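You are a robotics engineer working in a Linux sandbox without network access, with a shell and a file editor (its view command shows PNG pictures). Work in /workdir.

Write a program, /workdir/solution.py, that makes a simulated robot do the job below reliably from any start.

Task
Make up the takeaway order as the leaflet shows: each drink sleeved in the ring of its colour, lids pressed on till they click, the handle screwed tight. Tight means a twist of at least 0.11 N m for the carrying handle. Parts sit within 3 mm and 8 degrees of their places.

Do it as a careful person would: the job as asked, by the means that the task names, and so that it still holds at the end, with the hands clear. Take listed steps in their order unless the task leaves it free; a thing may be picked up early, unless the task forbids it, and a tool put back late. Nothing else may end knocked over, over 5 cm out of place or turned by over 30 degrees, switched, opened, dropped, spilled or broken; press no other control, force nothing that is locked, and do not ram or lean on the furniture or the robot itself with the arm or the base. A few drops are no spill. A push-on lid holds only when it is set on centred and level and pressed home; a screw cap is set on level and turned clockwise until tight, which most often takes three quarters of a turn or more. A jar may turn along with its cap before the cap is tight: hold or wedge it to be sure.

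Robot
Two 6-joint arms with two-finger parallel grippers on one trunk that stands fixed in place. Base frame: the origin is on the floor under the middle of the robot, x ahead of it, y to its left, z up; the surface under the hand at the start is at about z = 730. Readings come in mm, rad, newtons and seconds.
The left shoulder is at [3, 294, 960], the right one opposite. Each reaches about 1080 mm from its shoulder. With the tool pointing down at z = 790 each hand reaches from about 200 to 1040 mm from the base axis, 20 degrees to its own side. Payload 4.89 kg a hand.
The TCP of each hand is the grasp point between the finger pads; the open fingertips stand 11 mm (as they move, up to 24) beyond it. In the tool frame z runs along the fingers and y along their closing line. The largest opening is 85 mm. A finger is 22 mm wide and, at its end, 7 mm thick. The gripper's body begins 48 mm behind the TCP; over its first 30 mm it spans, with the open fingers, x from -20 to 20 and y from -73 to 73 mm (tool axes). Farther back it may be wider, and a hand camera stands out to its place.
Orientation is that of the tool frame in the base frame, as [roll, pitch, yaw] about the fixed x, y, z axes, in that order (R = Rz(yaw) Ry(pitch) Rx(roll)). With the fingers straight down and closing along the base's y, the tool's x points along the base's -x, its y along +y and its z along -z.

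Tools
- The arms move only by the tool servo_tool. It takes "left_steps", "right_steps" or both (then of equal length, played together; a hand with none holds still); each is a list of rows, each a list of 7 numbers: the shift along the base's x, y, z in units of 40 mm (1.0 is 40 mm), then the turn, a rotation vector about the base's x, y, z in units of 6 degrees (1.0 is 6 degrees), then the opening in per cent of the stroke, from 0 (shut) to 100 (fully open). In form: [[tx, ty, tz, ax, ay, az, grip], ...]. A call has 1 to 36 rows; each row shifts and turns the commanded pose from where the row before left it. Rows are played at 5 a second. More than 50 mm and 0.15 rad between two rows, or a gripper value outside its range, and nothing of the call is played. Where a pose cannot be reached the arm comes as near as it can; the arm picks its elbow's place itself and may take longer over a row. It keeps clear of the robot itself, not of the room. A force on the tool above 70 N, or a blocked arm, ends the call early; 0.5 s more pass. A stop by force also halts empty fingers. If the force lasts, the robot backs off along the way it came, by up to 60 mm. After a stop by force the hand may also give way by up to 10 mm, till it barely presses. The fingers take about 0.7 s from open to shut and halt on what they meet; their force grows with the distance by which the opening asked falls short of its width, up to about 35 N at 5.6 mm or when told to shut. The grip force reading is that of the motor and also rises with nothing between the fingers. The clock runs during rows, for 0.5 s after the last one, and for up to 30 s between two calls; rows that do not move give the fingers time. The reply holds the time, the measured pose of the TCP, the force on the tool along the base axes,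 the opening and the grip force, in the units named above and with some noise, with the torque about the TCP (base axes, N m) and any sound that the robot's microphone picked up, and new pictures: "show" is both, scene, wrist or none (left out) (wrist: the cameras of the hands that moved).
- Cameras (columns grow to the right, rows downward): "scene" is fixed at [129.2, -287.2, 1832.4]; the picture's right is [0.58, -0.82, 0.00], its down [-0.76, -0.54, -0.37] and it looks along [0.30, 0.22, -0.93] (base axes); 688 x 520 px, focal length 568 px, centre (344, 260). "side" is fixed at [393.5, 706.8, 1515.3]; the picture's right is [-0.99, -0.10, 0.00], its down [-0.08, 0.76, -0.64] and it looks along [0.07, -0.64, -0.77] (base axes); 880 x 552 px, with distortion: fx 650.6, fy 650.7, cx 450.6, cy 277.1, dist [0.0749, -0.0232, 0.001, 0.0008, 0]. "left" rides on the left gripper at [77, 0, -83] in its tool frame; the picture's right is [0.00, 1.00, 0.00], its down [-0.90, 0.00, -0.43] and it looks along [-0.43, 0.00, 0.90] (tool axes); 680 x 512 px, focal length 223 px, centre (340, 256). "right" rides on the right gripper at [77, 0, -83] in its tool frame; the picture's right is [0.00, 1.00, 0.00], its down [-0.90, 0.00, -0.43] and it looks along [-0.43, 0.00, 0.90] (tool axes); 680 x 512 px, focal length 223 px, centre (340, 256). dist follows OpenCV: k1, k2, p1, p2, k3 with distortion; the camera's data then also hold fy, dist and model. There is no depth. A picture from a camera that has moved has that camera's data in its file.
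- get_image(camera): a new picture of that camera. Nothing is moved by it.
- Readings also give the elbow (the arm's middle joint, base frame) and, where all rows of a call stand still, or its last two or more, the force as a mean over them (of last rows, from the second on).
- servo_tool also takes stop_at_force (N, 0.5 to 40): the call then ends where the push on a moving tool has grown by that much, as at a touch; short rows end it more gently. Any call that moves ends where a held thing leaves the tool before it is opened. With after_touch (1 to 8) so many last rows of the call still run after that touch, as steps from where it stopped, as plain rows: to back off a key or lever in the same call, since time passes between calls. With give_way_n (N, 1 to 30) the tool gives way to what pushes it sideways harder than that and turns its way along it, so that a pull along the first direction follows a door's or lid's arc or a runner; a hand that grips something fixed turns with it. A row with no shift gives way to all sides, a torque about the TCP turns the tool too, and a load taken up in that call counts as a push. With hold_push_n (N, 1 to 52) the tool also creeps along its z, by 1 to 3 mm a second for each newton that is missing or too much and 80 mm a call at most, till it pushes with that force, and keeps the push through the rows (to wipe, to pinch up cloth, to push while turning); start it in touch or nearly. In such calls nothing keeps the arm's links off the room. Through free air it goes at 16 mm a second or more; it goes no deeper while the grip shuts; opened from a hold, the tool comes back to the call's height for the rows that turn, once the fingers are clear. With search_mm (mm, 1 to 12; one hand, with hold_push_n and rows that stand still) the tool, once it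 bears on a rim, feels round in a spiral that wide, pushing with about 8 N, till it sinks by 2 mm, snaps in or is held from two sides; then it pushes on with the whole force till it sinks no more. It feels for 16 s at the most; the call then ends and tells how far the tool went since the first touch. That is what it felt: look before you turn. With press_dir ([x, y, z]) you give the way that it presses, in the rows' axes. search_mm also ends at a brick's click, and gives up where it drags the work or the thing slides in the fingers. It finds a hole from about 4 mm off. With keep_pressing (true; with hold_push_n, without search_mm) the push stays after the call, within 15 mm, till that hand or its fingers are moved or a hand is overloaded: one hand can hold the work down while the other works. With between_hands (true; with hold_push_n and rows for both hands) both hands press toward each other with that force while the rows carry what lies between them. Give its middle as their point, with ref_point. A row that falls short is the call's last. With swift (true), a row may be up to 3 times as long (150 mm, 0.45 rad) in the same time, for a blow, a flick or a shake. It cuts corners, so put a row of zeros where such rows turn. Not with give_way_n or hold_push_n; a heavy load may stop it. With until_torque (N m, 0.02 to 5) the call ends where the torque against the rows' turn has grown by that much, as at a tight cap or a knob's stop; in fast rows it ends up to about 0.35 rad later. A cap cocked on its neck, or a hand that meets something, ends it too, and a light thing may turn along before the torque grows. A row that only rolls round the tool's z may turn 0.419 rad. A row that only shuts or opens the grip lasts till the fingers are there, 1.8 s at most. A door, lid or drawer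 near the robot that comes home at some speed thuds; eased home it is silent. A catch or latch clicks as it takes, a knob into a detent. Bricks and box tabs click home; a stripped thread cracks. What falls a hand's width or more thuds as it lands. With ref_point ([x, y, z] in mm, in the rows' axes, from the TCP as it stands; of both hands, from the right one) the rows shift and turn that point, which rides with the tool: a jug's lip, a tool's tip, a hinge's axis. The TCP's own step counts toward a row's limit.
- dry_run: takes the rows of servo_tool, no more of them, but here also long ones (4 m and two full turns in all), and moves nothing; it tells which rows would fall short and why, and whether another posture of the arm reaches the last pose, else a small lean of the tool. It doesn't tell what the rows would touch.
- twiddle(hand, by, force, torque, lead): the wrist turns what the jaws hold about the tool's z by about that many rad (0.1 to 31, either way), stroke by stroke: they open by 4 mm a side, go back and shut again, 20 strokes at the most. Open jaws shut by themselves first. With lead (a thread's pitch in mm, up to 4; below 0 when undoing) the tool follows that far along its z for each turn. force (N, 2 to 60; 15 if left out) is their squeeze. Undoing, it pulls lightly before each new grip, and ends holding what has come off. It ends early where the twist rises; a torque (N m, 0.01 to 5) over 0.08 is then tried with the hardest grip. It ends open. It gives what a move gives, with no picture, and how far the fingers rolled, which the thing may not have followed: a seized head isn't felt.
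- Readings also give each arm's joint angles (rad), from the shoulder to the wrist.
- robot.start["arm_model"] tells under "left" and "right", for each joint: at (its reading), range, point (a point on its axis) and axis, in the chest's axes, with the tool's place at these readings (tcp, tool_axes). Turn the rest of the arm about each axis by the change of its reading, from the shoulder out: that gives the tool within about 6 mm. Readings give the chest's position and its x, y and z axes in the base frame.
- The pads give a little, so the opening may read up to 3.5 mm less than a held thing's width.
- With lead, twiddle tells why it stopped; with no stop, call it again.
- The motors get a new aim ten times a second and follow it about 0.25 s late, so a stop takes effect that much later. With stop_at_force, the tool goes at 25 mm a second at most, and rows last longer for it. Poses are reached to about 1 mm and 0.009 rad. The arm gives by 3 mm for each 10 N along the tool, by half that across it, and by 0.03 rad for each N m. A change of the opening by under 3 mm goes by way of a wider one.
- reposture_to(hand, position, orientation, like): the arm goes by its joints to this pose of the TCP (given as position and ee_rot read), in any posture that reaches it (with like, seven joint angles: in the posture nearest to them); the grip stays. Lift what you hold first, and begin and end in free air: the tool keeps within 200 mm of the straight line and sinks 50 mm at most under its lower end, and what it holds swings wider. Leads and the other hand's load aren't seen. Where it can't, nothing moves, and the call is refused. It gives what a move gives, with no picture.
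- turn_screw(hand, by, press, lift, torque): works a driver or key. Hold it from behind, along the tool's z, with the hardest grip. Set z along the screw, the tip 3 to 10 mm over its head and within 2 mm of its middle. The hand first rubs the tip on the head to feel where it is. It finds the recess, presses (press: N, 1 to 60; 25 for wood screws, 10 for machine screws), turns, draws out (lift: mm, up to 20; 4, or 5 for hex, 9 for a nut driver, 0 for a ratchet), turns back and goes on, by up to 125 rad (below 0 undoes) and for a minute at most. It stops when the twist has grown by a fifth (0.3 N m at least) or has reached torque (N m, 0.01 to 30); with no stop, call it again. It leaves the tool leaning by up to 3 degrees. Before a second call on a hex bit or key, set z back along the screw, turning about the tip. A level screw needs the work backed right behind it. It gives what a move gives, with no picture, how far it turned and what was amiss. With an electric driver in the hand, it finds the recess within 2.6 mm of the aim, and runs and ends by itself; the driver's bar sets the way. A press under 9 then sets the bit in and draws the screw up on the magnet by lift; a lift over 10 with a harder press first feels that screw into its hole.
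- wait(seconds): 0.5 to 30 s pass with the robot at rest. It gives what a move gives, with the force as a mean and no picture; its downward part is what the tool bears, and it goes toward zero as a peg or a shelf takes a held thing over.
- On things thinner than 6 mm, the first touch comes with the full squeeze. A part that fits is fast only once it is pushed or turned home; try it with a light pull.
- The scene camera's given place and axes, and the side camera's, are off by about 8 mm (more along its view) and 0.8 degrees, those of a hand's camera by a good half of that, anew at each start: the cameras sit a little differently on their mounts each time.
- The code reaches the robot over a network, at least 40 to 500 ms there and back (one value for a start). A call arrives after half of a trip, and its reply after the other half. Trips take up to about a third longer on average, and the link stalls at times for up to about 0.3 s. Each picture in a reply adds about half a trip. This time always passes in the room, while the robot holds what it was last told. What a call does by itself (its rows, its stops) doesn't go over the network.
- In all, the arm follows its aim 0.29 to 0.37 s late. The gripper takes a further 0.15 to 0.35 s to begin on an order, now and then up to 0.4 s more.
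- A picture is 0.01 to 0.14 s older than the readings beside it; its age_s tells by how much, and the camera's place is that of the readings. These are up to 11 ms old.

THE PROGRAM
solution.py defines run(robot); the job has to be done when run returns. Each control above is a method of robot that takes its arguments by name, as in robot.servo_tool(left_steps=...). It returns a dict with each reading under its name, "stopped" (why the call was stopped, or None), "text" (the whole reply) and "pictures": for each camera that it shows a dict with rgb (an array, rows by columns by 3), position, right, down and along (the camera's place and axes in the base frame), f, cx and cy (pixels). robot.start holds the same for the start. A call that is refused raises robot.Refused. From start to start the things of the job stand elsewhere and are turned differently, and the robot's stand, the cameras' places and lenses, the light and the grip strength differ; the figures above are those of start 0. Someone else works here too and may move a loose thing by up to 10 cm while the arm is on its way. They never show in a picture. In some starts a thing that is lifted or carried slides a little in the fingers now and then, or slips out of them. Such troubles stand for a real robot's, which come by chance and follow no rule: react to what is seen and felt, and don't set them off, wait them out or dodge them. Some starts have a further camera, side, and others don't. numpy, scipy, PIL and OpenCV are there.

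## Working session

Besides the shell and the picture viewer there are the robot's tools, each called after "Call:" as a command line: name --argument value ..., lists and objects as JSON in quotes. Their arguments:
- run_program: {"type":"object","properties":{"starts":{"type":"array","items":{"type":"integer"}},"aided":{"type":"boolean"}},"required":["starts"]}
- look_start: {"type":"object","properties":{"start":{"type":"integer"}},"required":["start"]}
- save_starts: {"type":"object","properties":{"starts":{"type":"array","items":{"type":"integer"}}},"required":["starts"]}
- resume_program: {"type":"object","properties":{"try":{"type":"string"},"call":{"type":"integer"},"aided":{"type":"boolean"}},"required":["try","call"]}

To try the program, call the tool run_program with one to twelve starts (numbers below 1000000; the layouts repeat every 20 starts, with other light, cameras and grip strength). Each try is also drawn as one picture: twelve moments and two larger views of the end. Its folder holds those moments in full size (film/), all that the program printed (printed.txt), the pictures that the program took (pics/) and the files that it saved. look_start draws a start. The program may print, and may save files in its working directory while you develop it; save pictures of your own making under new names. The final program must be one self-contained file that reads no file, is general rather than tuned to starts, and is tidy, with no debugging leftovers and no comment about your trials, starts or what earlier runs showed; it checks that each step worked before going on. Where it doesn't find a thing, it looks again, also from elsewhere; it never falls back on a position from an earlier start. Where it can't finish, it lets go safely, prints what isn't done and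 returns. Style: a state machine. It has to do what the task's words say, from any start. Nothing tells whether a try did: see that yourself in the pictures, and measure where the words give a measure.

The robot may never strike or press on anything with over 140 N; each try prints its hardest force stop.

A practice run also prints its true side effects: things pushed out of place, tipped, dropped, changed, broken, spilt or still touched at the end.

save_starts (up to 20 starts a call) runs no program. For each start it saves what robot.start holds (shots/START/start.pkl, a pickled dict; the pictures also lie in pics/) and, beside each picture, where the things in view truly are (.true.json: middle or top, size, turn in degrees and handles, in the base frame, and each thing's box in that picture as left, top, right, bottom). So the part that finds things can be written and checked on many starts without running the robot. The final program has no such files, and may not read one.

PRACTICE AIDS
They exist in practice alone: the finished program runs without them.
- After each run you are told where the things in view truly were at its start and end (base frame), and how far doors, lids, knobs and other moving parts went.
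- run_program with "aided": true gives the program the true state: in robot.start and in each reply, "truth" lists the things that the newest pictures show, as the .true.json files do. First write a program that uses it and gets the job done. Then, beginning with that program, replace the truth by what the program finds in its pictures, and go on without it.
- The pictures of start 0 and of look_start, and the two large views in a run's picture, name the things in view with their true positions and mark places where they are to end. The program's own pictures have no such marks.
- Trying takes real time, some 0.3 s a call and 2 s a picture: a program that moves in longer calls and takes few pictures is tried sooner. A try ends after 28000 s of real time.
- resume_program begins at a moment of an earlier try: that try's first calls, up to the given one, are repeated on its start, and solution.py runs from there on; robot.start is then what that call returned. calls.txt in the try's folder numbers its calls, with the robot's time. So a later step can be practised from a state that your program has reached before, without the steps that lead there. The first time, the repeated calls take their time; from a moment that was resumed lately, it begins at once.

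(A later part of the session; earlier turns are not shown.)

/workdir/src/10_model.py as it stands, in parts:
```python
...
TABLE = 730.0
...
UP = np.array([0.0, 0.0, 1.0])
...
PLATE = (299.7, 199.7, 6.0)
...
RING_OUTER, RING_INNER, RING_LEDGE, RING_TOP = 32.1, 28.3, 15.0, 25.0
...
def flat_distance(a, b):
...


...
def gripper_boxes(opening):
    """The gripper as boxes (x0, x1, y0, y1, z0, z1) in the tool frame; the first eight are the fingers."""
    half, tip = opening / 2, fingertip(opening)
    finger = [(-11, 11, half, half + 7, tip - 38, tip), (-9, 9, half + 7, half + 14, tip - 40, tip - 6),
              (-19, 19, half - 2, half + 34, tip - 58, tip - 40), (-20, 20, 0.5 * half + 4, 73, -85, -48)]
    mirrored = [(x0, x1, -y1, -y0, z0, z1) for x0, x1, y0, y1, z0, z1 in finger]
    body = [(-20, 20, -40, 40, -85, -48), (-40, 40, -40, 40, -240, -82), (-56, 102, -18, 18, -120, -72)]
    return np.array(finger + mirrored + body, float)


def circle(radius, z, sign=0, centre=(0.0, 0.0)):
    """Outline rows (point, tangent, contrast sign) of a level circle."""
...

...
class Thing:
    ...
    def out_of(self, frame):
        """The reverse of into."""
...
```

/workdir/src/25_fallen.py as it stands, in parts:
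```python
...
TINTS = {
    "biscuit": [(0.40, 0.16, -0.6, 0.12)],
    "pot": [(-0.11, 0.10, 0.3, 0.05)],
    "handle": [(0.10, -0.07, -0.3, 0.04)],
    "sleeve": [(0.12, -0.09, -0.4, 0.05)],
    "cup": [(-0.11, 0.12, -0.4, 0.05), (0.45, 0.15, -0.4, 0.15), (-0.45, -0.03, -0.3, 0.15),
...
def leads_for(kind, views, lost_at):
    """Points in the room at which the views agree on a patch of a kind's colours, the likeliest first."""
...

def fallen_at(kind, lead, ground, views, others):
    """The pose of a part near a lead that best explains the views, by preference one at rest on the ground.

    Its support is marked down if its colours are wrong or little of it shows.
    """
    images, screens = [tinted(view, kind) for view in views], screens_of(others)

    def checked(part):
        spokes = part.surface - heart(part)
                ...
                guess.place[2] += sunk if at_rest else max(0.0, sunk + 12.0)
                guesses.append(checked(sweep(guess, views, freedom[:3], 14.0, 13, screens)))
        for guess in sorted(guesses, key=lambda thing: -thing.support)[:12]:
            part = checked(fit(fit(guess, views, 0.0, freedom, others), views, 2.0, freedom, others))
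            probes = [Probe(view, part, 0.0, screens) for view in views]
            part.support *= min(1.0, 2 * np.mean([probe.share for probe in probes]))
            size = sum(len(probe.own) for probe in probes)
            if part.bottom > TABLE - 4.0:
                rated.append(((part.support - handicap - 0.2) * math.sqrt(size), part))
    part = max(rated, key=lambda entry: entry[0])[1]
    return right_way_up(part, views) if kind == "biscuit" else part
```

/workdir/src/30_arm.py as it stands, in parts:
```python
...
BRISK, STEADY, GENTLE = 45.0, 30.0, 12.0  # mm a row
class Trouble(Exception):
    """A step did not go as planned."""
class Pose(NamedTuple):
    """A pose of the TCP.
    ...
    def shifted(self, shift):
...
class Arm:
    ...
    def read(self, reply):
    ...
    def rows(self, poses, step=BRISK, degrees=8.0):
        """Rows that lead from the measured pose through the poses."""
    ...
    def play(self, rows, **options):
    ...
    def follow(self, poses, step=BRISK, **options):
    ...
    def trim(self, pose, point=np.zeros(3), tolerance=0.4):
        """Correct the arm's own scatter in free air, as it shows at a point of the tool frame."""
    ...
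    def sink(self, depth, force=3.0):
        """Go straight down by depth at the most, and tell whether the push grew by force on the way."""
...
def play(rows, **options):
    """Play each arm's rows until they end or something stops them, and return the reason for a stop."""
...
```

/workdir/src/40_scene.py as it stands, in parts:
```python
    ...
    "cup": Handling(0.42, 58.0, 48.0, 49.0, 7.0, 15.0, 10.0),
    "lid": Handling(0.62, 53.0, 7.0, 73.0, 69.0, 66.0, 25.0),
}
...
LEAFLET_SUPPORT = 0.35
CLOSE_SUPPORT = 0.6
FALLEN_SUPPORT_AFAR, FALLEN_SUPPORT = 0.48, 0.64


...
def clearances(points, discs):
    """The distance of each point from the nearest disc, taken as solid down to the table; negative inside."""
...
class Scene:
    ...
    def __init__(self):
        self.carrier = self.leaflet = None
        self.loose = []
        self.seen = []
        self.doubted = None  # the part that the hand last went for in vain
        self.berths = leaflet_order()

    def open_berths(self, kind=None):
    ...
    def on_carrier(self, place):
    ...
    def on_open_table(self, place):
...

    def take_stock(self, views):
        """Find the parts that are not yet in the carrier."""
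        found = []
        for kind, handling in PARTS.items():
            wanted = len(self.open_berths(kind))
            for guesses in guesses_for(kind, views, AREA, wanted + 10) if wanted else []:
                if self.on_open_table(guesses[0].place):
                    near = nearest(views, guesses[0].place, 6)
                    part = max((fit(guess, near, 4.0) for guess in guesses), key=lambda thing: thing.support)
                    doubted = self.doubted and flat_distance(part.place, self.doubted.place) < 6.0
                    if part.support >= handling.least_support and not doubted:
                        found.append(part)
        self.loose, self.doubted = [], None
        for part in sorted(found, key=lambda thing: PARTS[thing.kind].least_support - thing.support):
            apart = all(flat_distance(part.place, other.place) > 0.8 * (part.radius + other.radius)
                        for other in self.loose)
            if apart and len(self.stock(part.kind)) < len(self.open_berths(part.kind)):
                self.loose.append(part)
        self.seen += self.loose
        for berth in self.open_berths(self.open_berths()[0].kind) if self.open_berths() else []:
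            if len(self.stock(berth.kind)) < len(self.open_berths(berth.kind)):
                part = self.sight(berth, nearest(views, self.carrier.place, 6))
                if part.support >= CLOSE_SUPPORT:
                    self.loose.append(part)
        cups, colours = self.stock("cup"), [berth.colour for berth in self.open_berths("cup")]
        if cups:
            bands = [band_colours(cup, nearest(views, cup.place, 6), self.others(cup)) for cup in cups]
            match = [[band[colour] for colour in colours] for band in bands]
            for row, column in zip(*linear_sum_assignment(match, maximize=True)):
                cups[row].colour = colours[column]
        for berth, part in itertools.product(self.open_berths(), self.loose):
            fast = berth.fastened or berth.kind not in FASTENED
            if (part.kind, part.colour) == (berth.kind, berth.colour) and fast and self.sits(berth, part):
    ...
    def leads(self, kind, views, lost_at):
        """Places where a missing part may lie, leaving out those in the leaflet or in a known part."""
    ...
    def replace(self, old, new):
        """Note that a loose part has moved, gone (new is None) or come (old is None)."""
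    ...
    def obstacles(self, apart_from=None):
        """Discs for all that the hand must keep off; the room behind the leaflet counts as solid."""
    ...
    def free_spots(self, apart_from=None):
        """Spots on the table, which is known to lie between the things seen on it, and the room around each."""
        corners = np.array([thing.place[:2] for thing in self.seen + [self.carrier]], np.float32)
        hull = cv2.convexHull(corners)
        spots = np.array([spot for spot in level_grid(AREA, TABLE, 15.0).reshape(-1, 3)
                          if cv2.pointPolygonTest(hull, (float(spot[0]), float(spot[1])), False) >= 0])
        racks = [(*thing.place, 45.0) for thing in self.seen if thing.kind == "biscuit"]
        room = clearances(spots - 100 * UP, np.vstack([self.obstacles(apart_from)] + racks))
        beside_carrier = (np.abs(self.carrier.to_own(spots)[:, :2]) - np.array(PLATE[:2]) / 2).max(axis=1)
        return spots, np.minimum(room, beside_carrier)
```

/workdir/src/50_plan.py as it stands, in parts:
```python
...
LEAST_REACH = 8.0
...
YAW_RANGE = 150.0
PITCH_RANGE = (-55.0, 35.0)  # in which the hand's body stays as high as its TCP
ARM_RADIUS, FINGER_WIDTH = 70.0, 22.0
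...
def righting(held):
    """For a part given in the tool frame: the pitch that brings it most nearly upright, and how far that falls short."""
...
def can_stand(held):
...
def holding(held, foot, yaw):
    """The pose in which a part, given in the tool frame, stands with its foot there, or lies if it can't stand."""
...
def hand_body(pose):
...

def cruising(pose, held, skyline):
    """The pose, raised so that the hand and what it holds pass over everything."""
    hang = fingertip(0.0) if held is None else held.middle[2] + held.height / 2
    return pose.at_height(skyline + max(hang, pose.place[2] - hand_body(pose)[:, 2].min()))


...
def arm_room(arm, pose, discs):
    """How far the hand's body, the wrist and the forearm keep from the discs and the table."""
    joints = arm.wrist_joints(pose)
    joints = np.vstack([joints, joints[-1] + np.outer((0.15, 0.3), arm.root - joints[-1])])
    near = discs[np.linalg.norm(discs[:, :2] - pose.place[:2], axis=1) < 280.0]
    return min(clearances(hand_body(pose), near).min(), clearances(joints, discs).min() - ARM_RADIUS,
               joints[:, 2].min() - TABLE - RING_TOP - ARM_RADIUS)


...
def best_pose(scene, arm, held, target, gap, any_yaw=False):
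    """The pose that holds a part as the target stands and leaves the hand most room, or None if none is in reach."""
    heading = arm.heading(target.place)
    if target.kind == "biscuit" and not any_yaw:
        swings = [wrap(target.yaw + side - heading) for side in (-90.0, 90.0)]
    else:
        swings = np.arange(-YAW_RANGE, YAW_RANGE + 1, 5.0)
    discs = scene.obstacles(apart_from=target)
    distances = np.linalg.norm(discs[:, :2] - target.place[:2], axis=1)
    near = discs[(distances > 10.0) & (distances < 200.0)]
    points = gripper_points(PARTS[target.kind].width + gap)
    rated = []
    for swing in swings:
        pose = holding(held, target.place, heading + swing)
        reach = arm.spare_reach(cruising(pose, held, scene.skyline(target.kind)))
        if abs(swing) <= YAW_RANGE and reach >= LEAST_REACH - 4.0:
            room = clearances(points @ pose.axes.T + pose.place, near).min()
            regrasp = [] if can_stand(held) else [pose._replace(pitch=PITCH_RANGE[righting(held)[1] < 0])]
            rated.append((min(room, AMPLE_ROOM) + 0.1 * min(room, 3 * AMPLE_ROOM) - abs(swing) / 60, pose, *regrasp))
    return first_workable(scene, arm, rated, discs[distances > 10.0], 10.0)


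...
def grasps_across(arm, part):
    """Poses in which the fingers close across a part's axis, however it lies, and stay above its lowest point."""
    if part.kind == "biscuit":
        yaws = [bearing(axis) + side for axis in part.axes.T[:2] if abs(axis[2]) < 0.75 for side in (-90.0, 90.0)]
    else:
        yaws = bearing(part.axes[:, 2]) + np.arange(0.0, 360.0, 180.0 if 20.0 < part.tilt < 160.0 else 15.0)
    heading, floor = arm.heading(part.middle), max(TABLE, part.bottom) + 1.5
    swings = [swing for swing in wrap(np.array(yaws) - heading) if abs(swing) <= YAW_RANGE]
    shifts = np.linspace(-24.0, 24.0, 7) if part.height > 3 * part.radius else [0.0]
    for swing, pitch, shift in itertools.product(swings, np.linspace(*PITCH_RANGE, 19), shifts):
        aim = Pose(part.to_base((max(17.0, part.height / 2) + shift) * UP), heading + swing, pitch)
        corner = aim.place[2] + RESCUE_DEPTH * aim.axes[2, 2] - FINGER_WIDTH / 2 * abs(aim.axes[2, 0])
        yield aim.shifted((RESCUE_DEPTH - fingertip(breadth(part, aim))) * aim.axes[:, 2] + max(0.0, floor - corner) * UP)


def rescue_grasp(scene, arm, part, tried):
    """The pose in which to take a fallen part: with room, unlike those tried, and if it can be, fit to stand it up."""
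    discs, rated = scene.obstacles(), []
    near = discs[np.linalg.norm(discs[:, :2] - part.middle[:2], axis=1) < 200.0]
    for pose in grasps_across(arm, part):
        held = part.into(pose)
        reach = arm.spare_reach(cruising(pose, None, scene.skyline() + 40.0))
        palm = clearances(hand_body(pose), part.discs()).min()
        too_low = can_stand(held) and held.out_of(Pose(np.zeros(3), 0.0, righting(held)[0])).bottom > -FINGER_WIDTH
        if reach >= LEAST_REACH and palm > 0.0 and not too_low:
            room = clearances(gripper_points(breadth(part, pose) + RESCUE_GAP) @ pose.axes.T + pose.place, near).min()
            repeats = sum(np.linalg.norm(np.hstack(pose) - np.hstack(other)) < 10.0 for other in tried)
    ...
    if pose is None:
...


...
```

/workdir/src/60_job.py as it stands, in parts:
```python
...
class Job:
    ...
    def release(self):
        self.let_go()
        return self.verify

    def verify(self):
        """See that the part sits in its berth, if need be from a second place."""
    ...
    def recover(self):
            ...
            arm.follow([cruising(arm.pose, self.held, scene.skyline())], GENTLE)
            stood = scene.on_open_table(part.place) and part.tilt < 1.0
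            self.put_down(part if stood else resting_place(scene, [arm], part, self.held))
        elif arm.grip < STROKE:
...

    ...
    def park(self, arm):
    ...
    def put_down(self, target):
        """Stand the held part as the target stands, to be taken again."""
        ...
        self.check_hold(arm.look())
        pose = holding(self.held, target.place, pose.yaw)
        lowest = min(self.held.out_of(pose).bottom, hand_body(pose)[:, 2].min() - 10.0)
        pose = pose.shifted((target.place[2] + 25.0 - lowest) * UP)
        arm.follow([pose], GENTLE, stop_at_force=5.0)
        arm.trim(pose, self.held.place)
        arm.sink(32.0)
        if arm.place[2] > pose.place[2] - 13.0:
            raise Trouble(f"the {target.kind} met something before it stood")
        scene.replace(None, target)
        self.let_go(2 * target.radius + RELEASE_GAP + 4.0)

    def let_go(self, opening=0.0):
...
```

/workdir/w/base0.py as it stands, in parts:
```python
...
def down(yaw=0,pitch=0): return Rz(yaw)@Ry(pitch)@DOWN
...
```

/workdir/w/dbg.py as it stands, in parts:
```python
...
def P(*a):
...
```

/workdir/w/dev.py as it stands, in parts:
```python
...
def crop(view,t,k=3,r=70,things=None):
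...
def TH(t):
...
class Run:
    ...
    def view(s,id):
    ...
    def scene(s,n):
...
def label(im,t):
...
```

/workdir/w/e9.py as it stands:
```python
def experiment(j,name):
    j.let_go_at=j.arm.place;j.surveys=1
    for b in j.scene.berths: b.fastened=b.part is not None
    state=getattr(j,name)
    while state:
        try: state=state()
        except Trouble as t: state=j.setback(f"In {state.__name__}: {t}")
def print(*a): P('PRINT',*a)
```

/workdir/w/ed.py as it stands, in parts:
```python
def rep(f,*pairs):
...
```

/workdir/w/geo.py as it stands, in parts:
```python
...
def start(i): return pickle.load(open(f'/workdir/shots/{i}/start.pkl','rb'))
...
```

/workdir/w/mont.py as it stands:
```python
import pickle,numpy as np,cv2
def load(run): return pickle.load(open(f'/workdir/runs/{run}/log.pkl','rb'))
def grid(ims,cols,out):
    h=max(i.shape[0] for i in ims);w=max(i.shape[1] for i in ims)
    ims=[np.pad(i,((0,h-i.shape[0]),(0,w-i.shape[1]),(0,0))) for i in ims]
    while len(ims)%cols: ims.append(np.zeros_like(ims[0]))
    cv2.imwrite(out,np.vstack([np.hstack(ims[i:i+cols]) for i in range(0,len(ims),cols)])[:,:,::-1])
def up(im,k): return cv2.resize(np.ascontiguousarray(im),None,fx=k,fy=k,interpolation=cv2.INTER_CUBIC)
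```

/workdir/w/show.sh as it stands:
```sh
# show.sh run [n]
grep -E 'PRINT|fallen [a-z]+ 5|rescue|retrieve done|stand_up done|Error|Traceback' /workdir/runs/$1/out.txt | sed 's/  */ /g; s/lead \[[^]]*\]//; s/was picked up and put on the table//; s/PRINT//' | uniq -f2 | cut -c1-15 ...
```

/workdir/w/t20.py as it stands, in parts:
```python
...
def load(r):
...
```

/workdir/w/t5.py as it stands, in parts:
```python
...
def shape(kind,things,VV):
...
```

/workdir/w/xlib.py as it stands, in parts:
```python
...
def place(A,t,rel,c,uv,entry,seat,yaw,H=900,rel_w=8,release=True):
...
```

```bash
cd /workdir/runs; echo approach; grep -h ' approach lid' 01[289]*/out.txt 02*/out.txt | sed 's/.*sup \([0-9.]*\).*/\1/' | sort -n | uniq -c | head -12 | tr '\n' ';' | sed 's/  */ /g'; echo; for k in lid cup sle han pot bis; do echo -n "$k: "; grep -ho "$k\[[^]]*\][0-9.]*" 01[289]*/out.txt 02*/out.txt | sed 's/.*\]//' | sort -n | uniq -c | head -9 | tr '\n' ';'| sed 's/  */ /g'; echo; done; grep -B3 'missed the lid' 022*/out.txt | grep approach.lid | cut -c1-150; cd ../w; cat > t27.py <<'EOF'
from dev import *
R=Run('023_start112')
for tint in ([(-0.17, 0.26, 0.45, 0.05)],[(-0.16, 0.23, 0.33, 0.05)]):
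  TINTS['lid']=tint
  for n in (21,41,68,106):
    sc,d=R.scene(n);V=[R.view(i) for i in d['views']];at=np.array([786,182,900.]);true=(731,215) if n<100 else (756,227)
    L=leads_for('lid',V,at);K=sc.leads('lid',V,at)
    print(n,[(i,l) for i,l in enumerate(L) if flat_distance(l,true)<45],[i for i,l in enumerate(K) if flat_distance(l,true)<30])
EOF
python3 t27.py
```

```text
approach
 1 0.17; 1 0.52; 2 0.62; 1 0.65; 2 0.74; 3 0.76; 2 0.77; 3 0.78; 4 0.79; 7 0.80; 6 0.81; 5 0.82;
lid:  2 0.65; 1 0.66; 1 0.73; 1 0.74; 1 0.75; 1 0.76; 4 0.77; 2 0.78; 6 0.79;
cup:  1 0.56; 1 0.57; 1 0.58; 1 0.59; 2 0.60; 6 0.61; 8 0.62; 12 0.63; 10 0.64;
sle:  1 0.56; 1 0.57; 1 0.59; 3 0.60; 5 0.61; 2 0.62; 6 0.63; 5 0.64; 4 0.65;
han:  1 0.74; 2 0.76; 1 0.78; 2 0.92; 9 0.93; 14 0.94; 22 0.95; 13 0.96; 28 0.97;
pot:  5 0.71; 13 0.72; 6 0.73; 4 0.74; 2 0.75; 1 0.76; 4 0.77; 5 0.78; 2 0.79;
bis:  2 0.76; 1 0.77; 1 0.78; 2 0.79; 7 0.80; 5 0.81; 4 0.82; 7 0.83; 7 0.84;
022_start103/out.txt-[983 2050]    approach lid [530.8 106.8 796.2] yaw -93.0 tilt 1.4 sup 0.62 d [-2.3  0.5  0. ] w 71.2
022_start112/out.txt-[838 1934]    approach lid [783.8 179.  796.5] yaw 96.7 tilt 0.8 sup 0.65 d [ 0.2 -0.4  0. ] w 71.1
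21 [] []
41 [] []
68 [(8, array([734., 222., 756.]))] [0]
106 [(2, array([754., 234., 756.]))] [0]
21 [(3, array([734., 222., 756.]))] [0]
41 [(3, array([730., 226., 768.]))] [0]
68 [(3, array([734., 222., 756.]))] [0]
106 [(2, array([754., 230., 756.]))] [0]
```

```bash
cd /workdir/w; cat > p.py <<'EOF'
from ed import rep
rep('25_fallen.py','(-0.17, 0.26, 0.45, 0.05)','(-0.16, 0.24, 0.35, 0.06)')
rep('40_scene.py','''CLOSE_SUPPORT = 0.6
''','''CLOSE_SUPPORT = 0.6
LIDDED_SUPPORT = 0.68  # An open cup's rim looks much like a lid.
''','''                if part.support >= CLOSE_SUPPORT:
                    self.loose.append(part)
''','''                if self.believes(part, LIDDED_SUPPORT if part.kind == "lid" else CLOSE_SUPPORT):
                    self.loose.append(part)
        self.doubted = None
''','''                    doubted = self.doubted and flat_distance(part.place, self.doubted.place) < 6.0
                    if part.support >= handling.least_support and not doubted:
''','''                    if self.believes(part, handling.least_support):
''','''        self.loose, self.doubted = [], None
''','''        self.loose = []
''','''    def take_stock(self, views):
''','''    def believes(self, part, least_support):
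        doubted = self.doubted and flat_distance(part.place, self.doubted.place) < 6.0
        return part.support >= least_support and not doubted

    def take_stock(self, views):
''')
rep('50_plan.py','''def cruising(pose, held, skyline):
''','''def grounded(pose, held, ground):
    """The pose, at the height at which the held part meets the ground or the hand comes close to it."""
    return pose.shifted((ground - min(held.out_of(pose).bottom, hand_body(pose)[:, 2].min() - 10.0)) * UP)


def cruising(pose, held, skyline):
''','TABLE - RING_TOP - ARM_RADIUS','TABLE - PLATE[2] - ARM_RADIUS',
'''        pose = holding(held, target.place, heading + swing)
''','''        pose = grounded(holding(held, target.place, heading + swing), held, target.place[2])
''')
rep('60_job.py','''        pose = holding(self.held, target.place, pose.yaw)
        lowest = min(self.held.out_of(pose).bottom, hand_body(pose)[:, 2].min() - 10.0)
        pose = pose.shifted((target.place[2] + 25.0 - lowest) * UP)
''','''        pose = grounded(holding(self.held, target.place, pose.yaw), self.held, target.place[2] + 25.0)
''','''        self.let_go()

    # Motions''','''        self.let_go()
        self.park(self.arm)

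    # Motions''')
EOF
python3 p.py; python3 mkres.py res.py 023_start112:145 022_start110:687; sh mk.sh w/res.py w/e9.py; sed -n 821,824p ../runs/023_start112/calls.txt
```

```text
023_start112:145 145 recover
022_start110:687 687 recover
821 1878.9 s servo_tool
822 1881.7 s servo_tool
823 1885.7 s servo_tool
824 1918.6 s servo_tool
```

Call:
resume_program --try "023_start112" --call 823

```text
start 112: the program ran to its end; ended at 2677 s after 308 calls; force stops 0; side effects: none; picture: runs/024_start112/film.png
truly, at the start (base frame, mm): cup carrier middle [746.0, 126.0, 742.0], turned 97.0 degrees; cup sleeve middle [523.0, 158.0, 747.0], turned 121.0 degrees; espresso cup middle [750.0, -441.0, 763.0], turned -155.0 degrees; cream pot middle [581.0, 445.0, 742.0], turned 87.0 degrees; cup sleeve middle [810.0, -87.0, 747.0], turned -83.0 degrees; decaf cup middle [715.0, 382.0, 763.0], turned 76.0 degrees; cream pot middle [511.0, -403.0, 742.0], turned 72.0 degrees; cup sleeve middle [545.0, 553.0, 747.0], turned -73.0 degrees; macchiato cup middle [864.0, 419.0, 763.0], turned 49.0 degrees; cream pot middle [514.0, 400.0, 742.0], turned 0.0 degrees; cup sleeve middle [759.0, -345.0, 747.0], turned -107.0 degrees; mocha cup middle [625.0, -120.0, 763.0], turned -28.0 degrees; cream pot middle [539.0, -295.0, 742.0], turned -83.0 degrees; wrapped biscuit middle [530.0, 70.0, 761.0], turned -90.0 degrees; wrapped biscuit middle [530.0, -10.0, 761.0], turned -90.0 degrees; sip lid middle [603.0, 363.0, 738.0], turned -88.0 degrees
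truly, at the end (base frame, mm): cup carrier middle [756.0, 125.0, 742.0], turned 95.0 degrees; cup sleeve middle [808.0, 77.0, 762.0], turned 66.0 degrees; espresso cup middle [713.0, 70.0, 770.0], turned -46.0 degrees; cream pot middle [714.0, 244.0, 749.0], turned 81.0 degrees; cup sleeve middle [704.0, 173.0, 762.0], turned -45.0 degrees; decaf cup middle [704.0, 173.0, 770.0], turned -20.0 degrees; cream pot middle [798.0, 6.0, 749.0], turned 136.0 degrees; cup sleeve middle [799.0, 180.0, 762.0], turned 160.0 degrees; macchiato cup middle [808.0, 78.0, 770.0], turned 139.0 degrees; cream pot middle [678.0, 391.0, 745.0], turned 103.0 degrees; cup sleeve middle [713.0, 70.0, 762.0], turned -47.0 degrees; mocha cup middle [799.0, 181.0, 770.0], turned -78.0 degrees; cream pot middle [735.0, 1.0, 749.0], turned 68.0 degrees; wrapped biscuit middle [687.0, 119.0, 763.0], turned -85.0 degrees; wrapped biscuit middle [825.0, 130.0, 763.0], turned -85.0 degrees; sip lid middle [515.0, 333.0, 738.0], turned -112.0 degrees
```

```bash
cd /workdir/w; sh show.sh 024_start112 50
```

```text
[39 1978] fallen lid 5  mid [736.3 298.6 738. ] tilt 180 bottom 0.0 sup 0.79
[40 1978] rescue left [734.4 303.5 752.7] yaw -69 pitch 35 room 12.5 arm room 59 rest tilt 65
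[47 2008] retrieve done [734.9 303.5 782.1] yaw -69 pitch 35 w 63.4 33.7 foot 45.1
[56 2036]  A fallen lid .
[56 2036] stand_up done [748.2 357. 820.4] yaw 56 pitch -80 w 75.5 0.0 
[85 2103] fallen lid 5  mid [699.7 303.6 750.7] tilt 4 bottom 10.4 sup 0.65
[85 2103] rescue left [699.2 303.3 768.7] yaw -17 pitch 0 room 4.9 arm room 26 rest tilt 3
[90 2126]  In retrieve: the fingers missed the fallen lid
[119 2192] fallen lid 5  mid [701.4 304.6 738. ] tilt 180 bottom 0.0 sup 0.74
[120 2192] rescue left [697.1 307.4 752.6] yaw -33 pitch 35 room 13.9 arm room 60 rest tilt 65
[125 2219] retrieve done [696. 307.9 781.8] yaw -33 pitch 35 w 63.5 33.6 foot 46.5
[134 2246]  A fallen lid .
[134 2246] stand_up done [699.6 350.5 821.4] yaw 41 pitch -80 w 75.8 0.1 
[163 2317] fallen lid 5  mid [641.6 331.7 738. ] tilt 180 bottom 0.0 sup 0.80
[164 2317] rescue left [636.4 331.8 752.7] yaw -1 pitch 35 room 57.8 arm room 85 rest tilt 65
[170 2344] retrieve done [637. 331.8 783.3] yaw -2 pitch 35 w 63.7 33.7 foot 46.7
[185 2377]  A fallen lid .
[185 2377] stand_up done [644.1 349.6 819.6] yaw 30 pitch -80 w 75.1 0.2 
[214 2442] fallen lid 5  mid [586.1 317.4 745.5] tilt 13 bottom 0.5 sup 0.68
[214 2442] rescue left [585. 315.7 763.4] yaw -2 pitch 0 room 91.1 arm room 91 rest tilt 11
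[220 2468]  In retrieve: stopped in row 6 (left hand): the force on the tool changed by as much as was asked; the commanded pose now lies on the row's
[249 2538] fallen lid 5  mid [589.6 324.1 738. ] tilt 180 bottom 0.0 sup 0.81
[250 2538] rescue left [584.4 324.3 752.7] yaw -2 pitch 35 room 101.6 arm room 88 rest tilt 65
[255 2564] retrieve done [583.4 325.7 781.9] yaw -2 pitch 35 w 64.1 33.6 foot 45.2
[263 2584]  In stand_up: the lid met something before it stood
[271 2602]  In recover: the lid met something before it stood
[305 2669]  In recover: stopped in row 12 (left hand): the held thing left the tool; the commanded pose is now the measured one
[308 2677]  Not done: lid at the green ring; lid at the blue ring
```

```bash
cd /workdir/w; awk -F'[[ ]' '($2>=47&&$2<=56)||($2>=170&&$2<=185)||($2>=255&&$2<=305)' ../runs/024_start112/out.txt | grep -v 'dry\|plan' | sed 's/  */ /g' | cut -c1-150 | head -50; cat > t28.py <<'EOF'
from dev import *
R=Run('024_start112');ims=[]
for e in R.fits:
    if e[2]=='check_hold' and e[1] not in [i[0] for i in ims]:
        v=R.view(e[3][0]);ims.append((e[1],label(crop(v,TH(e[4]),2,90),str(e[1]))))
mont.grid([i[1] for i in ims][:6],3,'a.png')
EOF
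python3 t28.py
```

```text
[47 2008] retrieve done [734.9 303.5 782.1] yaw -69 pitch 35 w 63.4 33.7 foot 45.1
[51 2017] check_hold lid [739.9 345.7 930.7] yaw -21.7 tilt 65.2 sup 0.33 d [-0.1 -0.4 -0.6] w 63.4
[51 2017] check_hold lid [740.8 345.5 930.9] yaw -21.7 tilt 65.2 sup 0.38 d [-0. -1.3 -1. ] w 63.4
[51 2017] check_hold lid [734.8 340.7 918.9] yaw -21.7 tilt 65.2 sup 0.62 d [-10.5 0.8 8.4] w 63.4
[51 2017] check_hold lid [734.3 339.8 917.5] yaw -22.0 tilt 66.0 sup 0.63 d [-11.7 0.7 9.7] w 63.4
[56 2036] PRINT A fallen lid was picked up and put on the table.
[56 2036] stand_up done [748.2 357. 820.4] yaw 56 pitch -80 w 75.5 0.0 
[170 2344] retrieve done [637. 331.8 783.3] yaw -2 pitch 35 w 63.7 33.7 foot 46.7
[174 2352] check_hold lid [636.4 345.7 930.7] yaw 62.9 tilt 64.9 sup 0.33 d [-0.1 -0.7 -0.3] w 63.7
[174 2352] check_hold lid [633.6 344.7 930.3] yaw 62.9 tilt 64.9 sup 0.76 d [ 0. -0.1 2.7] w 63.7
[174 2352] check_hold lid [634.8 345.4 931.8] yaw 62.9 tilt 64.9 sup 0.83 d [ 1.3 -0.1 1. ] w 63.7
[174 2352] check_hold lid [635.2 345.8 932.5] yaw 62.3 tilt 64.3 sup 0.93 d [1.8 0. 0.4] w 63.7
[185 2377] PRINT A fallen lid was picked up and put on the table.
[185 2377] stand_up done [644.1 349.6 819.6] yaw 30 pitch -80 w 75.1 0.2 
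[255 2564] retrieve done [583.4 325.7 781.9] yaw -2 pitch 35 w 64.1 33.6 foot 45.2
[259 2572] check_hold lid [589.5 343.7 928.8] yaw 49.2 tilt 64.7 sup 0.92 d [ 0.3 -0.3 1.6] w 64.1
[259 2572] check_hold lid [588.8 344. 928.4] yaw 49.2 tilt 64.7 sup 0.94 d [0. 0.1 2.2] w 64.1
[259 2572] check_hold lid [589.6 344.4 929.2] yaw 49.2 tilt 64.7 sup 0.95 d [0.7 0.3 1.2] w 64.1
[259 2572] check_hold lid [590. 344.4 929.8] yaw 48.8 tilt 64.2 sup 0.96 d [1.2 0.2 0.7] w 64.1
[263 2584] stop row 13 (left hand): touch; [600. 348.5 796.9] [-1.0, -0.2, 1.5] [0.09, -0.12, -0.02] 64.1
[263 2584] PRINT In stand_up: the lid met something before it stood
[268 2591] check_hold lid [589.7 345.6 928.2] yaw 48.4 tilt 64.7 sup 0.95 d [0.1 0.8 0.4] w 64.1
[268 2591] check_hold lid [589.6 345.6 928.1] yaw 48.4 tilt 64.7 sup 0.93 d [0. 0.7 0.4] w 64.1
[268 2591] check_hold lid [590.2 345.9 928.8] yaw 48.4 tilt 64.7 sup 0.93 d [ 0.5 0.9 -0.3] w 64.1
[268 2591] check_hold lid [590.7 345.9 929.3] yaw 48.0 tilt 64.2 sup 0.97 d [ 1. 0.8 -0.8] w 64.1
[271 2602] stop row 15 (left hand): touch; [601.2 349.3 795.5] [10.6, 0.4, 17.2] [0.83, -1.98, -0.44] 64.1
[271 2602] PRINT In recover: the lid met something before it stood
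[276 2609] check_hold lid [590.8 344.4 928.1] yaw 49.6 tilt 65.2 sup 0.96 d [-0. -0.3 -0.2] w 64.1
[276 2609] check_hold lid [590.9 344.4 928.1] yaw 49.6 tilt 65.2 sup 0.95 d [-0. -0.3 -0.3] w 64.1
[276 2609] check_hold lid [591.4 344.7 928.7] yaw 49.6 tilt 65.2 sup 0.93 d [ 0.5 -0.1 -0.9] w 64.1
[276 2609] check_hold lid [591.9 344.7 929.3] yaw 49.1 tilt 64.7 sup 0.97 d [ 1. -0.2 -1.5] w 64.1
[282 2623] stop row 13 (left hand): touch; [599.6 348.8 797. ] [-0.9, -1.1, 2.4] [0.06, -0.18, -0.01] 64.1
[282 2623] PRINT In recover: the lid met something before it stood
[287 2630] check_hold lid [589.6 344.7 928.7] yaw 48.9 tilt 65.2 sup 0.93 d [ 0. -0.2 0.2] w 64.1
[287 2630] check_hold lid [589.6 344.7 928.6] yaw 48.9 tilt 65.2 sup 0.96 d [-0. -0.2 0.2] w 64.1
[287 2630] check_hold lid [590.2 345. 929.3] yaw 48.9 tilt 65.2 sup 0.92 d [ 0.6 -0.1 -0.6] w 64.1
[287 2630] check_hold lid [590.8 345.1 930. ] yaw 48.5 tilt 64.7 sup 0.95 d [ 1.1 -0.2 -1.2] w 64.1
[292 2643] stop row 14 (left hand): touch; [599.8 348.3 796. ] [0.1, -0.4, -0.8] [0.0, 0.11, 0.01] 64.1
[292 2643] PRINT In recover: the lid met something before it stood
[297 2650] check_hold lid [589.9 345.7 929.4] yaw 49.2 tilt 64.9 sup 0.95 d [-0.1 0. -0.3] w 64.1
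[297 2650] check_hold lid [590. 345.8 929.5] yaw 49.2 tilt 64.9 sup 0.95 d [-0. 0. -0.4] w 64.1
[297 2650] check_hold lid [590.3 346. 929.8] yaw 49.2 tilt 64.9 sup 0.95 d [ 0.3 0.1 -0.8] w 64.1
[297 2650] check_hold lid [590.7 346. 930.4] yaw 48.7 tilt 64.4 sup 0.96 d [ 0.7 0. -1.3] w 64.1
[304 2666] stop row 15 (left hand): touch; [599.3 348.8 796.3] [0.9, -0.1, 1.6] [0.07, -0.23, -0.06] 64.1
[304 2666] PRINT In recover: the lid met something before it stood
[305 2669] heard thud
[305 2669] stop row 12 (left hand): the held thing left the tool; the commanded pose is no [598.8 349.5 931.5] [0.1, 0.7, 0.1] [-0.05, -0.01, -0.04] 0
[305 2669] PRINT In recover: stopped in row 12 (left hand): the held thing left the tool; the commanded pose is now the measured one
```

View /workdir/w/a.png

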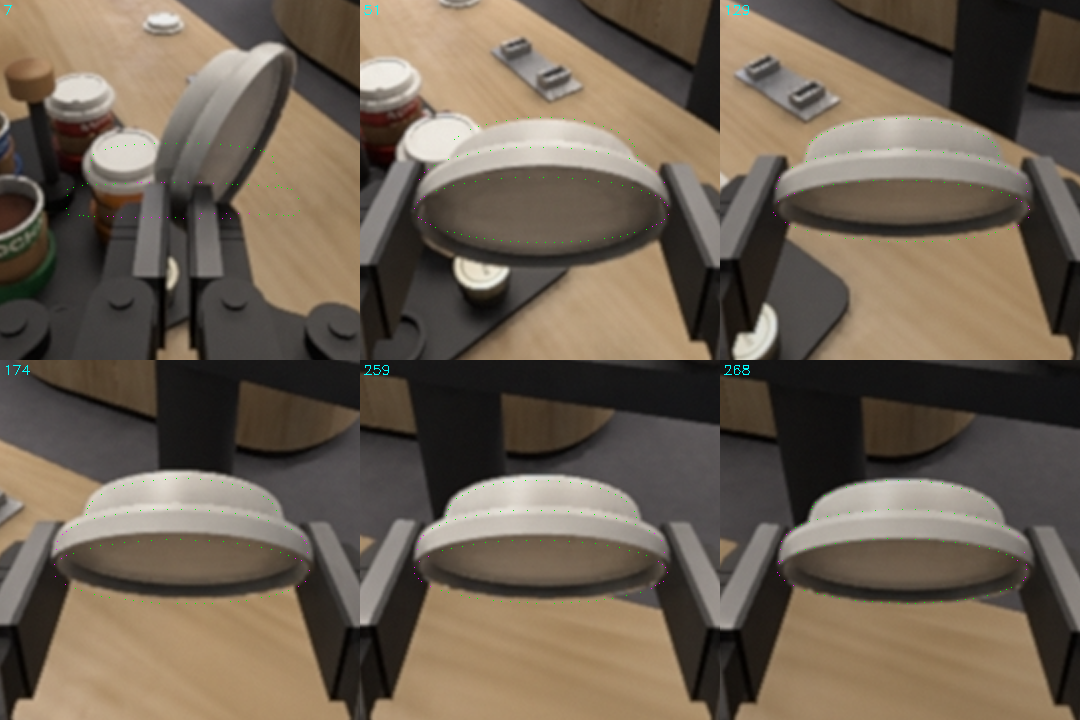

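```bash
cd /workdir/w; cat > t29.py <<'EOF'
from dev import *
ims=[]
for s in (0,1,2,3,4,5):
    st=pickle.load(open(f'/workdir/shots/{s}/start.pkl','rb'))
    for cam,h in (('side','left'),('right','left'),('left','right')):
        if cam not in st['pictures']: continue
        p=st['pictures'][cam];A=Rotation.from_euler('xyz',st[h+'_ee_rot']).as_matrix();o=np.array(st[h+'_position'])
        pr=lambda P:(lambda L:L[:,:2]/L[:,2:]*p['f']+[p['cx'],p['cy']])((P@A.T+o-p['position'])@np.array([p['right'],p['down'],p['along']]).T)
        u,v=pr(np.array([[0,0,-90.]]))[0].astype(int);H,W=p['rgb'].shape[:2]
        if not(30<u<W-30 and 30<v<H-30): continue
        r=120 if cam=='side' else 80;k=240//r
        im=mont.up(np.ascontiguousarray(p['rgb']),k)
        for q in pr(np.array(list(itertools.product((-56,102),(-18,18),(-120,-72))),float)): cv2.circle(im,tuple((q*k).astype(int).tolist()),2,(0,255,0),-1)
        im=np.pad(im,((240,240),(240,240),(0,0)));ims.append(label((255*(im[v*k:v*k+480,u*k:u*k+480]/255.)**.6).astype(np.uint8),f'{s} {cam}'))
print(len(ims));mont.grid(ims[:4],2,'a.png')
EOF
python3 t29.py
```

```text
6
```

View /workdir/w/a.png

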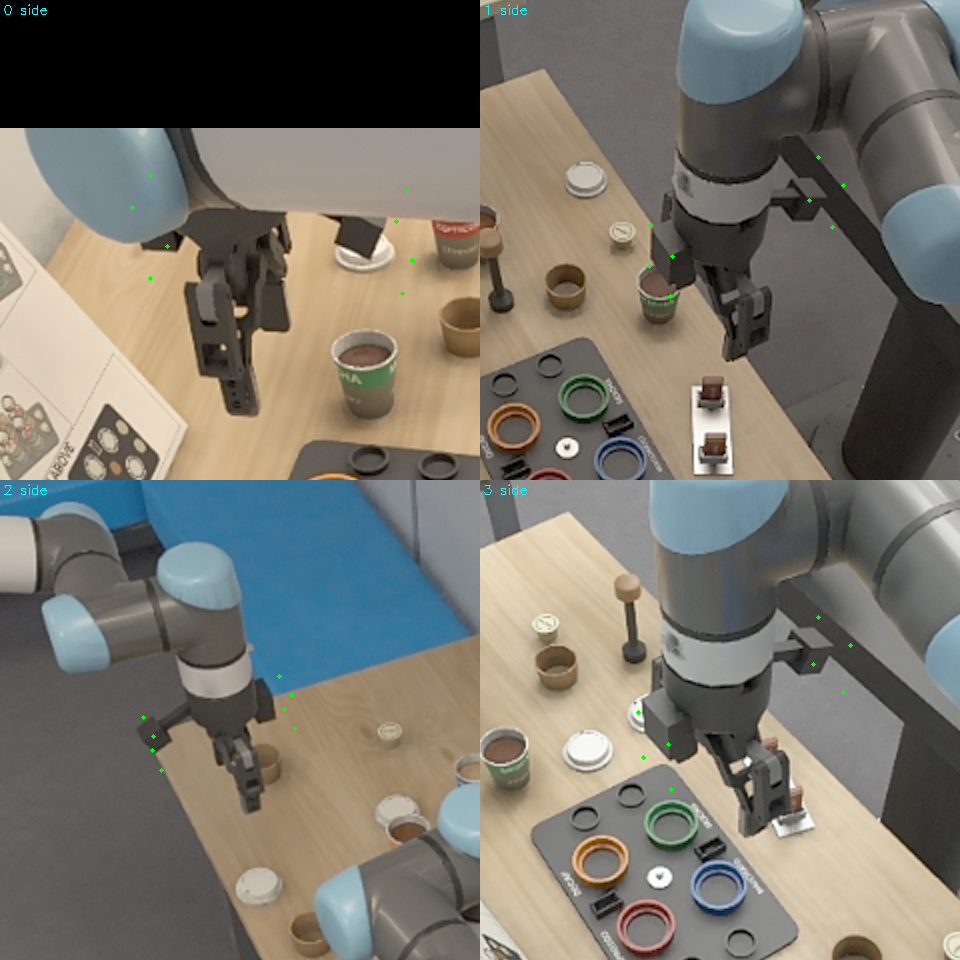

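```bash
cd /workdir/w; cat > t30.py <<'EOF'
from dev import *
cv2.setNumThreads(1)
src=open('/workdir/src/25_fallen.py').read();a=src.index('def fallen_at')
exec(src[a:].replace('def fallen_at','def cands').replace('rated.append(((part.support - handicap - 0.2) * math.sqrt(size), part))','rated.append((part.support,handicap,size,part.tilt,*part.middle))').replace('    part = max(rated','    return rated\n    part = max(rated'))
def one(r):
    R=Run(r.split('/')[-1]);last=None;out=[];es=[e for e in R.fits if e[2]=='fallen']
    for k,e in enumerate(es):
        if len(e[3])==5 and e[5][4]>.4 and e[5][1][0]<1000:
            t=TH(e[5])
            if last is not None and np.linalg.norm(t.middle-last)<3: continue
            last=t.middle
            for f in es[k-1:k+1]:
                sc,d=R.scene(f[1]);out.append((r[-12:],f[1],t.kind,len(f[3]),cands(t.kind,f[4],TABLE+6*sc.on_carrier(f[4]),[R.view(i) for i in f[3]],[TH(o) for o in f[6]])))
    return out
import multiprocessing as mp
with mp.Pool(2) as P: pickle.dump(sum(P.map(one,[r for r in sorted(glob.glob('/workdir/runs/02[1-4]_*')) if '021_start103' not in r],1),[]),open('cands.pkl','wb'))
EOF
time python3 t30.py; cat > t31.py <<'EOF'
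import pickle,numpy as np
for r,n,kind,nv,c in pickle.load(open('cands.pkl','rb')):
    c=np.array(c);picks=[np.argmax((c[:,0]-c[:,1]-b)*c[:,2]**p) for b,p in((.2,.5),(.35,.5),(.45,.5),(.2,.2),(0,0))]
    if any(abs(c[p,3]-c[picks[0],3])>8 and abs(180-c[p,3]-c[picks[0],3])>8*(kind=='biscuit') or np.linalg.norm(c[p,4:]-c[picks[0],4:])>3 for p in picks):
        print(r,n,kind,nv,' | '.join('%.2f %d t%.0f z%.0f'%(c[p,0],c[p,2],c[p,3],c[p,6]) for p in picks))
EOF
python3 t31.py
```

```text
022_start119 294 pot 4 0.54 726 t0 z748 | 0.54 726 t0 z748 | 0.70 339 t166 z780 | 0.70 339 t166 z780 | 0.70 339 t166 z780
024_start112 78 lid 4 0.66 833 t8 z747 | 0.84 359 t175 z738 | 0.84 359 t175 z738 | 0.84 359 t175 z738 | 0.84 359 t175 z738
024_start112 85 lid 5 0.65 1015 t4 z751 | 0.84 411 t174 z741 | 0.84 411 t174 z741 | 0.84 411 t174 z741 | 0.84 411 t174 z741
024_start112 119 lid 5 0.74 427 t180 z738 | 0.74 427 t180 z738 | 0.74 427 t180 z738 | 0.74 427 t180 z738 | 0.82 410 t175 z741
024_start112 214 lid 5 0.68 996 t13 z745 | 0.75 423 t180 z738 | 0.75 423 t180 z738 | 0.75 423 t180 z738 | 0.75 423 t180 z738
024_start112 242 lid 4 0.68 827 t7 z747 | 0.85 364 t174 z738 | 0.85 364 t174 z738 | 0.85 364 t174 z738 | 0.85 358 t174 z738
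real	5m35.041s
user	10m38.929s
sys	0m1.549s
```

```bash
cd /workdir/w; cat > p.py <<'EOF'
from ed import rep
rep('25_fallen.py','handicap - 0.2)','handicap - 0.35)')
rep('10_model.py','''    body = [(-20, 20, -40, 40, -85, -48), (-40, 40, -40, 40, -240, -82), (-56, 102, -18, 18, -120, -72)]
    return np.array(finger + mirrored + body, float)
''','''    body = [(-20, 20, -40, 40, -85, -48), (-40, 40, -40, 40, -240, -82), (-56, -20, -18, 18, -120, -72)]
    camera = [(20, 98, -18, 18, -120, -79)]
    return np.array(finger + mirrored + body + camera, float)
''')
rep('40_scene.py','66.0, 25.0)','66.0, 15.0)','''        self.doubted = None  # the part that the hand last went for in vain
''','''        self.doubted = None  # the part that the hand last went for in vain
        self.blocked = []  # places where a part could not be put down
''','''        racks = [(*thing.place, 45.0) for thing in self.seen if thing.kind == "biscuit"]
        room = clearances(spots - 100 * UP, np.vstack([self.obstacles(apart_from)] + racks))
''','''        racks = [thing.place for thing in self.seen if thing.kind == "biscuit"]
        taken = np.vstack([self.obstacles(apart_from)] + [(*place, 45.0) for place in racks + self.blocked])
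        room = clearances(spots - 100 * UP, taken)
''')
rep('50_plan.py','PITCH_RANGE = (-55.0, 35.0)  # in which the hand\'s body stays as high as its TCP','PITCH_RANGE = (-55.0, 45.0)  # in which the hand\'s body stays higher than its fingertips',
'np.linspace(*PITCH_RANGE, 19)','np.linspace(*PITCH_RANGE, 21)',
'''        too_low = can_stand(held) and held.out_of(Pose(np.zeros(3), 0.0, righting(held)[0])).bottom > -FINGER_WIDTH
        if reach >= LEAST_REACH and palm > 0.0 and not too_low:
''','''        if reach >= LEAST_REACH and palm > 0.0 and (hangs_clear(held) or not can_stand(held)):
''','''def grounded(''','''def hangs_clear(held):
    """Whether a part, given in the tool frame, hangs lower than the fingers and the hand as it is put down."""
    pose = holding(held, np.zeros(3), 0.0)
    return held.out_of(pose).bottom < min(pose.place[2] - FINGER_WIDTH, hand_body(pose)[:, 2].min() - 2.0)


def grounded(''')
rep('60_job.py','''            raise Trouble(f"the {target.kind} met something before it stood")
''','''            scene.blocked.append(target.place)
            raise Trouble(f"the {target.kind} met something before it stood")
''','''        arm.follow([pose], GENTLE, stop_at_force=5.0)
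        arm.trim(pose, self.held.place)
        arm.sink(32.0)
''','''        if not arm.play(arm.rows([pose], GENTLE), stop_at_force=4.0):
            arm.trim(pose, self.held.place)
            arm.sink(32.0)
''','''            stood = scene.on_open_table(part.place) and part.tilt < 1.0
            self.put_down(part if stood else''','''            go_back = scene.on_open_table(part.place) and part.tilt < 1.0 and not scene.blocked
            self.put_down(part if go_back else''')
EOF
python3 p.py; python3 mkres.py res.py 024_start112:220 022_start110:687; sh mk.sh w/res.py w/e9.py; grep ' 246[78]' ../runs/024_start112/calls.txt
```

```text
024_start112:220 220 recover
022_start110:687 687 recover
1043 2468.1 s servo_tool
```

Call:
resume_program --try "024_start112" --call 1043

```text
start 112: the program ran to its end; ended at 3087 s after 264 calls; force stops 0; side effects: none; picture: runs/025_start112/film.png
truly, at the start (base frame, mm): cup carrier middle [746.0, 126.0, 742.0], turned 97.0 degrees; cup sleeve middle [523.0, 158.0, 747.0], turned 121.0 degrees; espresso cup middle [750.0, -441.0, 763.0], turned -155.0 degrees; cream pot middle [581.0, 445.0, 742.0], turned 87.0 degrees; cup sleeve middle [810.0, -87.0, 747.0], turned -83.0 degrees; decaf cup middle [715.0, 382.0, 763.0], turned 76.0 degrees; cream pot middle [511.0, -403.0, 742.0], turned 72.0 degrees; cup sleeve middle [545.0, 553.0, 747.0], turned -73.0 degrees; macchiato cup middle [864.0, 419.0, 763.0], turned 49.0 degrees; cream pot middle [514.0, 400.0, 742.0], turned 0.0 degrees; cup sleeve middle [759.0, -345.0, 747.0], turned -107.0 degrees; mocha cup middle [625.0, -120.0, 763.0], turned -28.0 degrees; cream pot middle [539.0, -295.0, 742.0], turned -83.0 degrees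; wrapped biscuit middle [530.0, 70.0, 761.0], turned -90.0 degrees; wrapped biscuit middle [530.0, -10.0, 761.0], turned -90.0 degrees; sip lid middle [603.0, 363.0, 738.0], turned -88.0 degrees
truly, at the end (base frame, mm): cup carrier middle [756.0, 125.0, 742.0], turned 95.0 degrees; cup sleeve middle [808.0, 77.0, 762.0], turned 65.0 degrees; espresso cup middle [713.0, 70.0, 770.0], turned -46.0 degrees; cream pot middle [714.0, 244.0, 749.0], turned 81.0 degrees; cup sleeve middle [704.0, 173.0, 762.0], turned -45.0 degrees; decaf cup middle [704.0, 173.0, 770.0], turned -20.0 degrees; cream pot middle [798.0, 6.0, 749.0], turned 136.0 degrees; cup sleeve middle [800.0, 180.0, 762.0], turned 160.0 degrees; macchiato cup middle [808.0, 77.0, 770.0], turned 139.0 degrees; cream pot middle [779.0, 249.0, 749.0], turned 88.0 degrees; cup sleeve middle [713.0, 70.0, 762.0], turned -47.0 degrees; mocha cup middle [799.0, 180.0, 770.0], turned -78.0 degrees; cream pot middle [735.0, 1.0, 749.0], turned 68.0 degrees; wrapped biscuit middle [687.0, 119.0, 763.0], turned -85.0 degrees; wrapped biscuit middle [825.0, 130.0, 763.0], turned -85.0 degrees; sip lid middle [799.0, 180.0, 807.0], turned 42.0 degrees
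```

```bash
cd /workdir/w; sh show.sh 025_start112 50
```

```text
[29 2539] fallen lid 5  mid [586.7 338.4 738. ] tilt 180 bottom 0.0 sup 0.76
[30 2539] rescue left [580.4 337.1 752.1] yaw 12 pitch 45 room 102.6 arm room 47 rest tilt 65
[36 2567] retrieve done [580.7 337.7 781.7] yaw 12 pitch 45 w 63.6 33.8 foot 45.5
[45 2589]  A fallen lid .
[45 2589] stand_up done [598.3 347.7 823.1] yaw 16 pitch -70 w 75.9 0.1 
[74 2654] fallen lid 5  mid [541.5 332.2 738. ] tilt 180 bottom 0.0 sup 0.77
[75 2654] rescue left [535.2 330.9 752.1] yaw 11 pitch 45 room 142.1 arm room 47 rest tilt 65
[82 2683] retrieve done [534.8 330.9 780.4] yaw 11 pitch 45 w 63.6 33.4 foot 45.6
[94 2712]  A fallen lid .
[94 2712] stand_up done [552.7 330.9 806.4] yaw 6 pitch -71 w 75.7 0.1 
[168 2865]  In inspect: a pot has left its place
[196 2930] fallen pot 5  mid [679.4 390.7 745.2] tilt 78 bottom 0.0 sup 0.67
[196 2930] rescue left [669.8 390.5 759.3] yaw 1 pitch 20 room 81.0 arm room 83 rest tilt 3
[202 2956] retrieve done [669.2 390.5 788.2] yaw 1 pitch 20 w 35.4 34.1 foot 43.0
[211 2980]  A fallen pot .
[211 2980] stand_up done [704. 392.5 800.8] yaw 9 pitch -55 w 48.1 0.0 
[264 3087]  The order is made up.
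```

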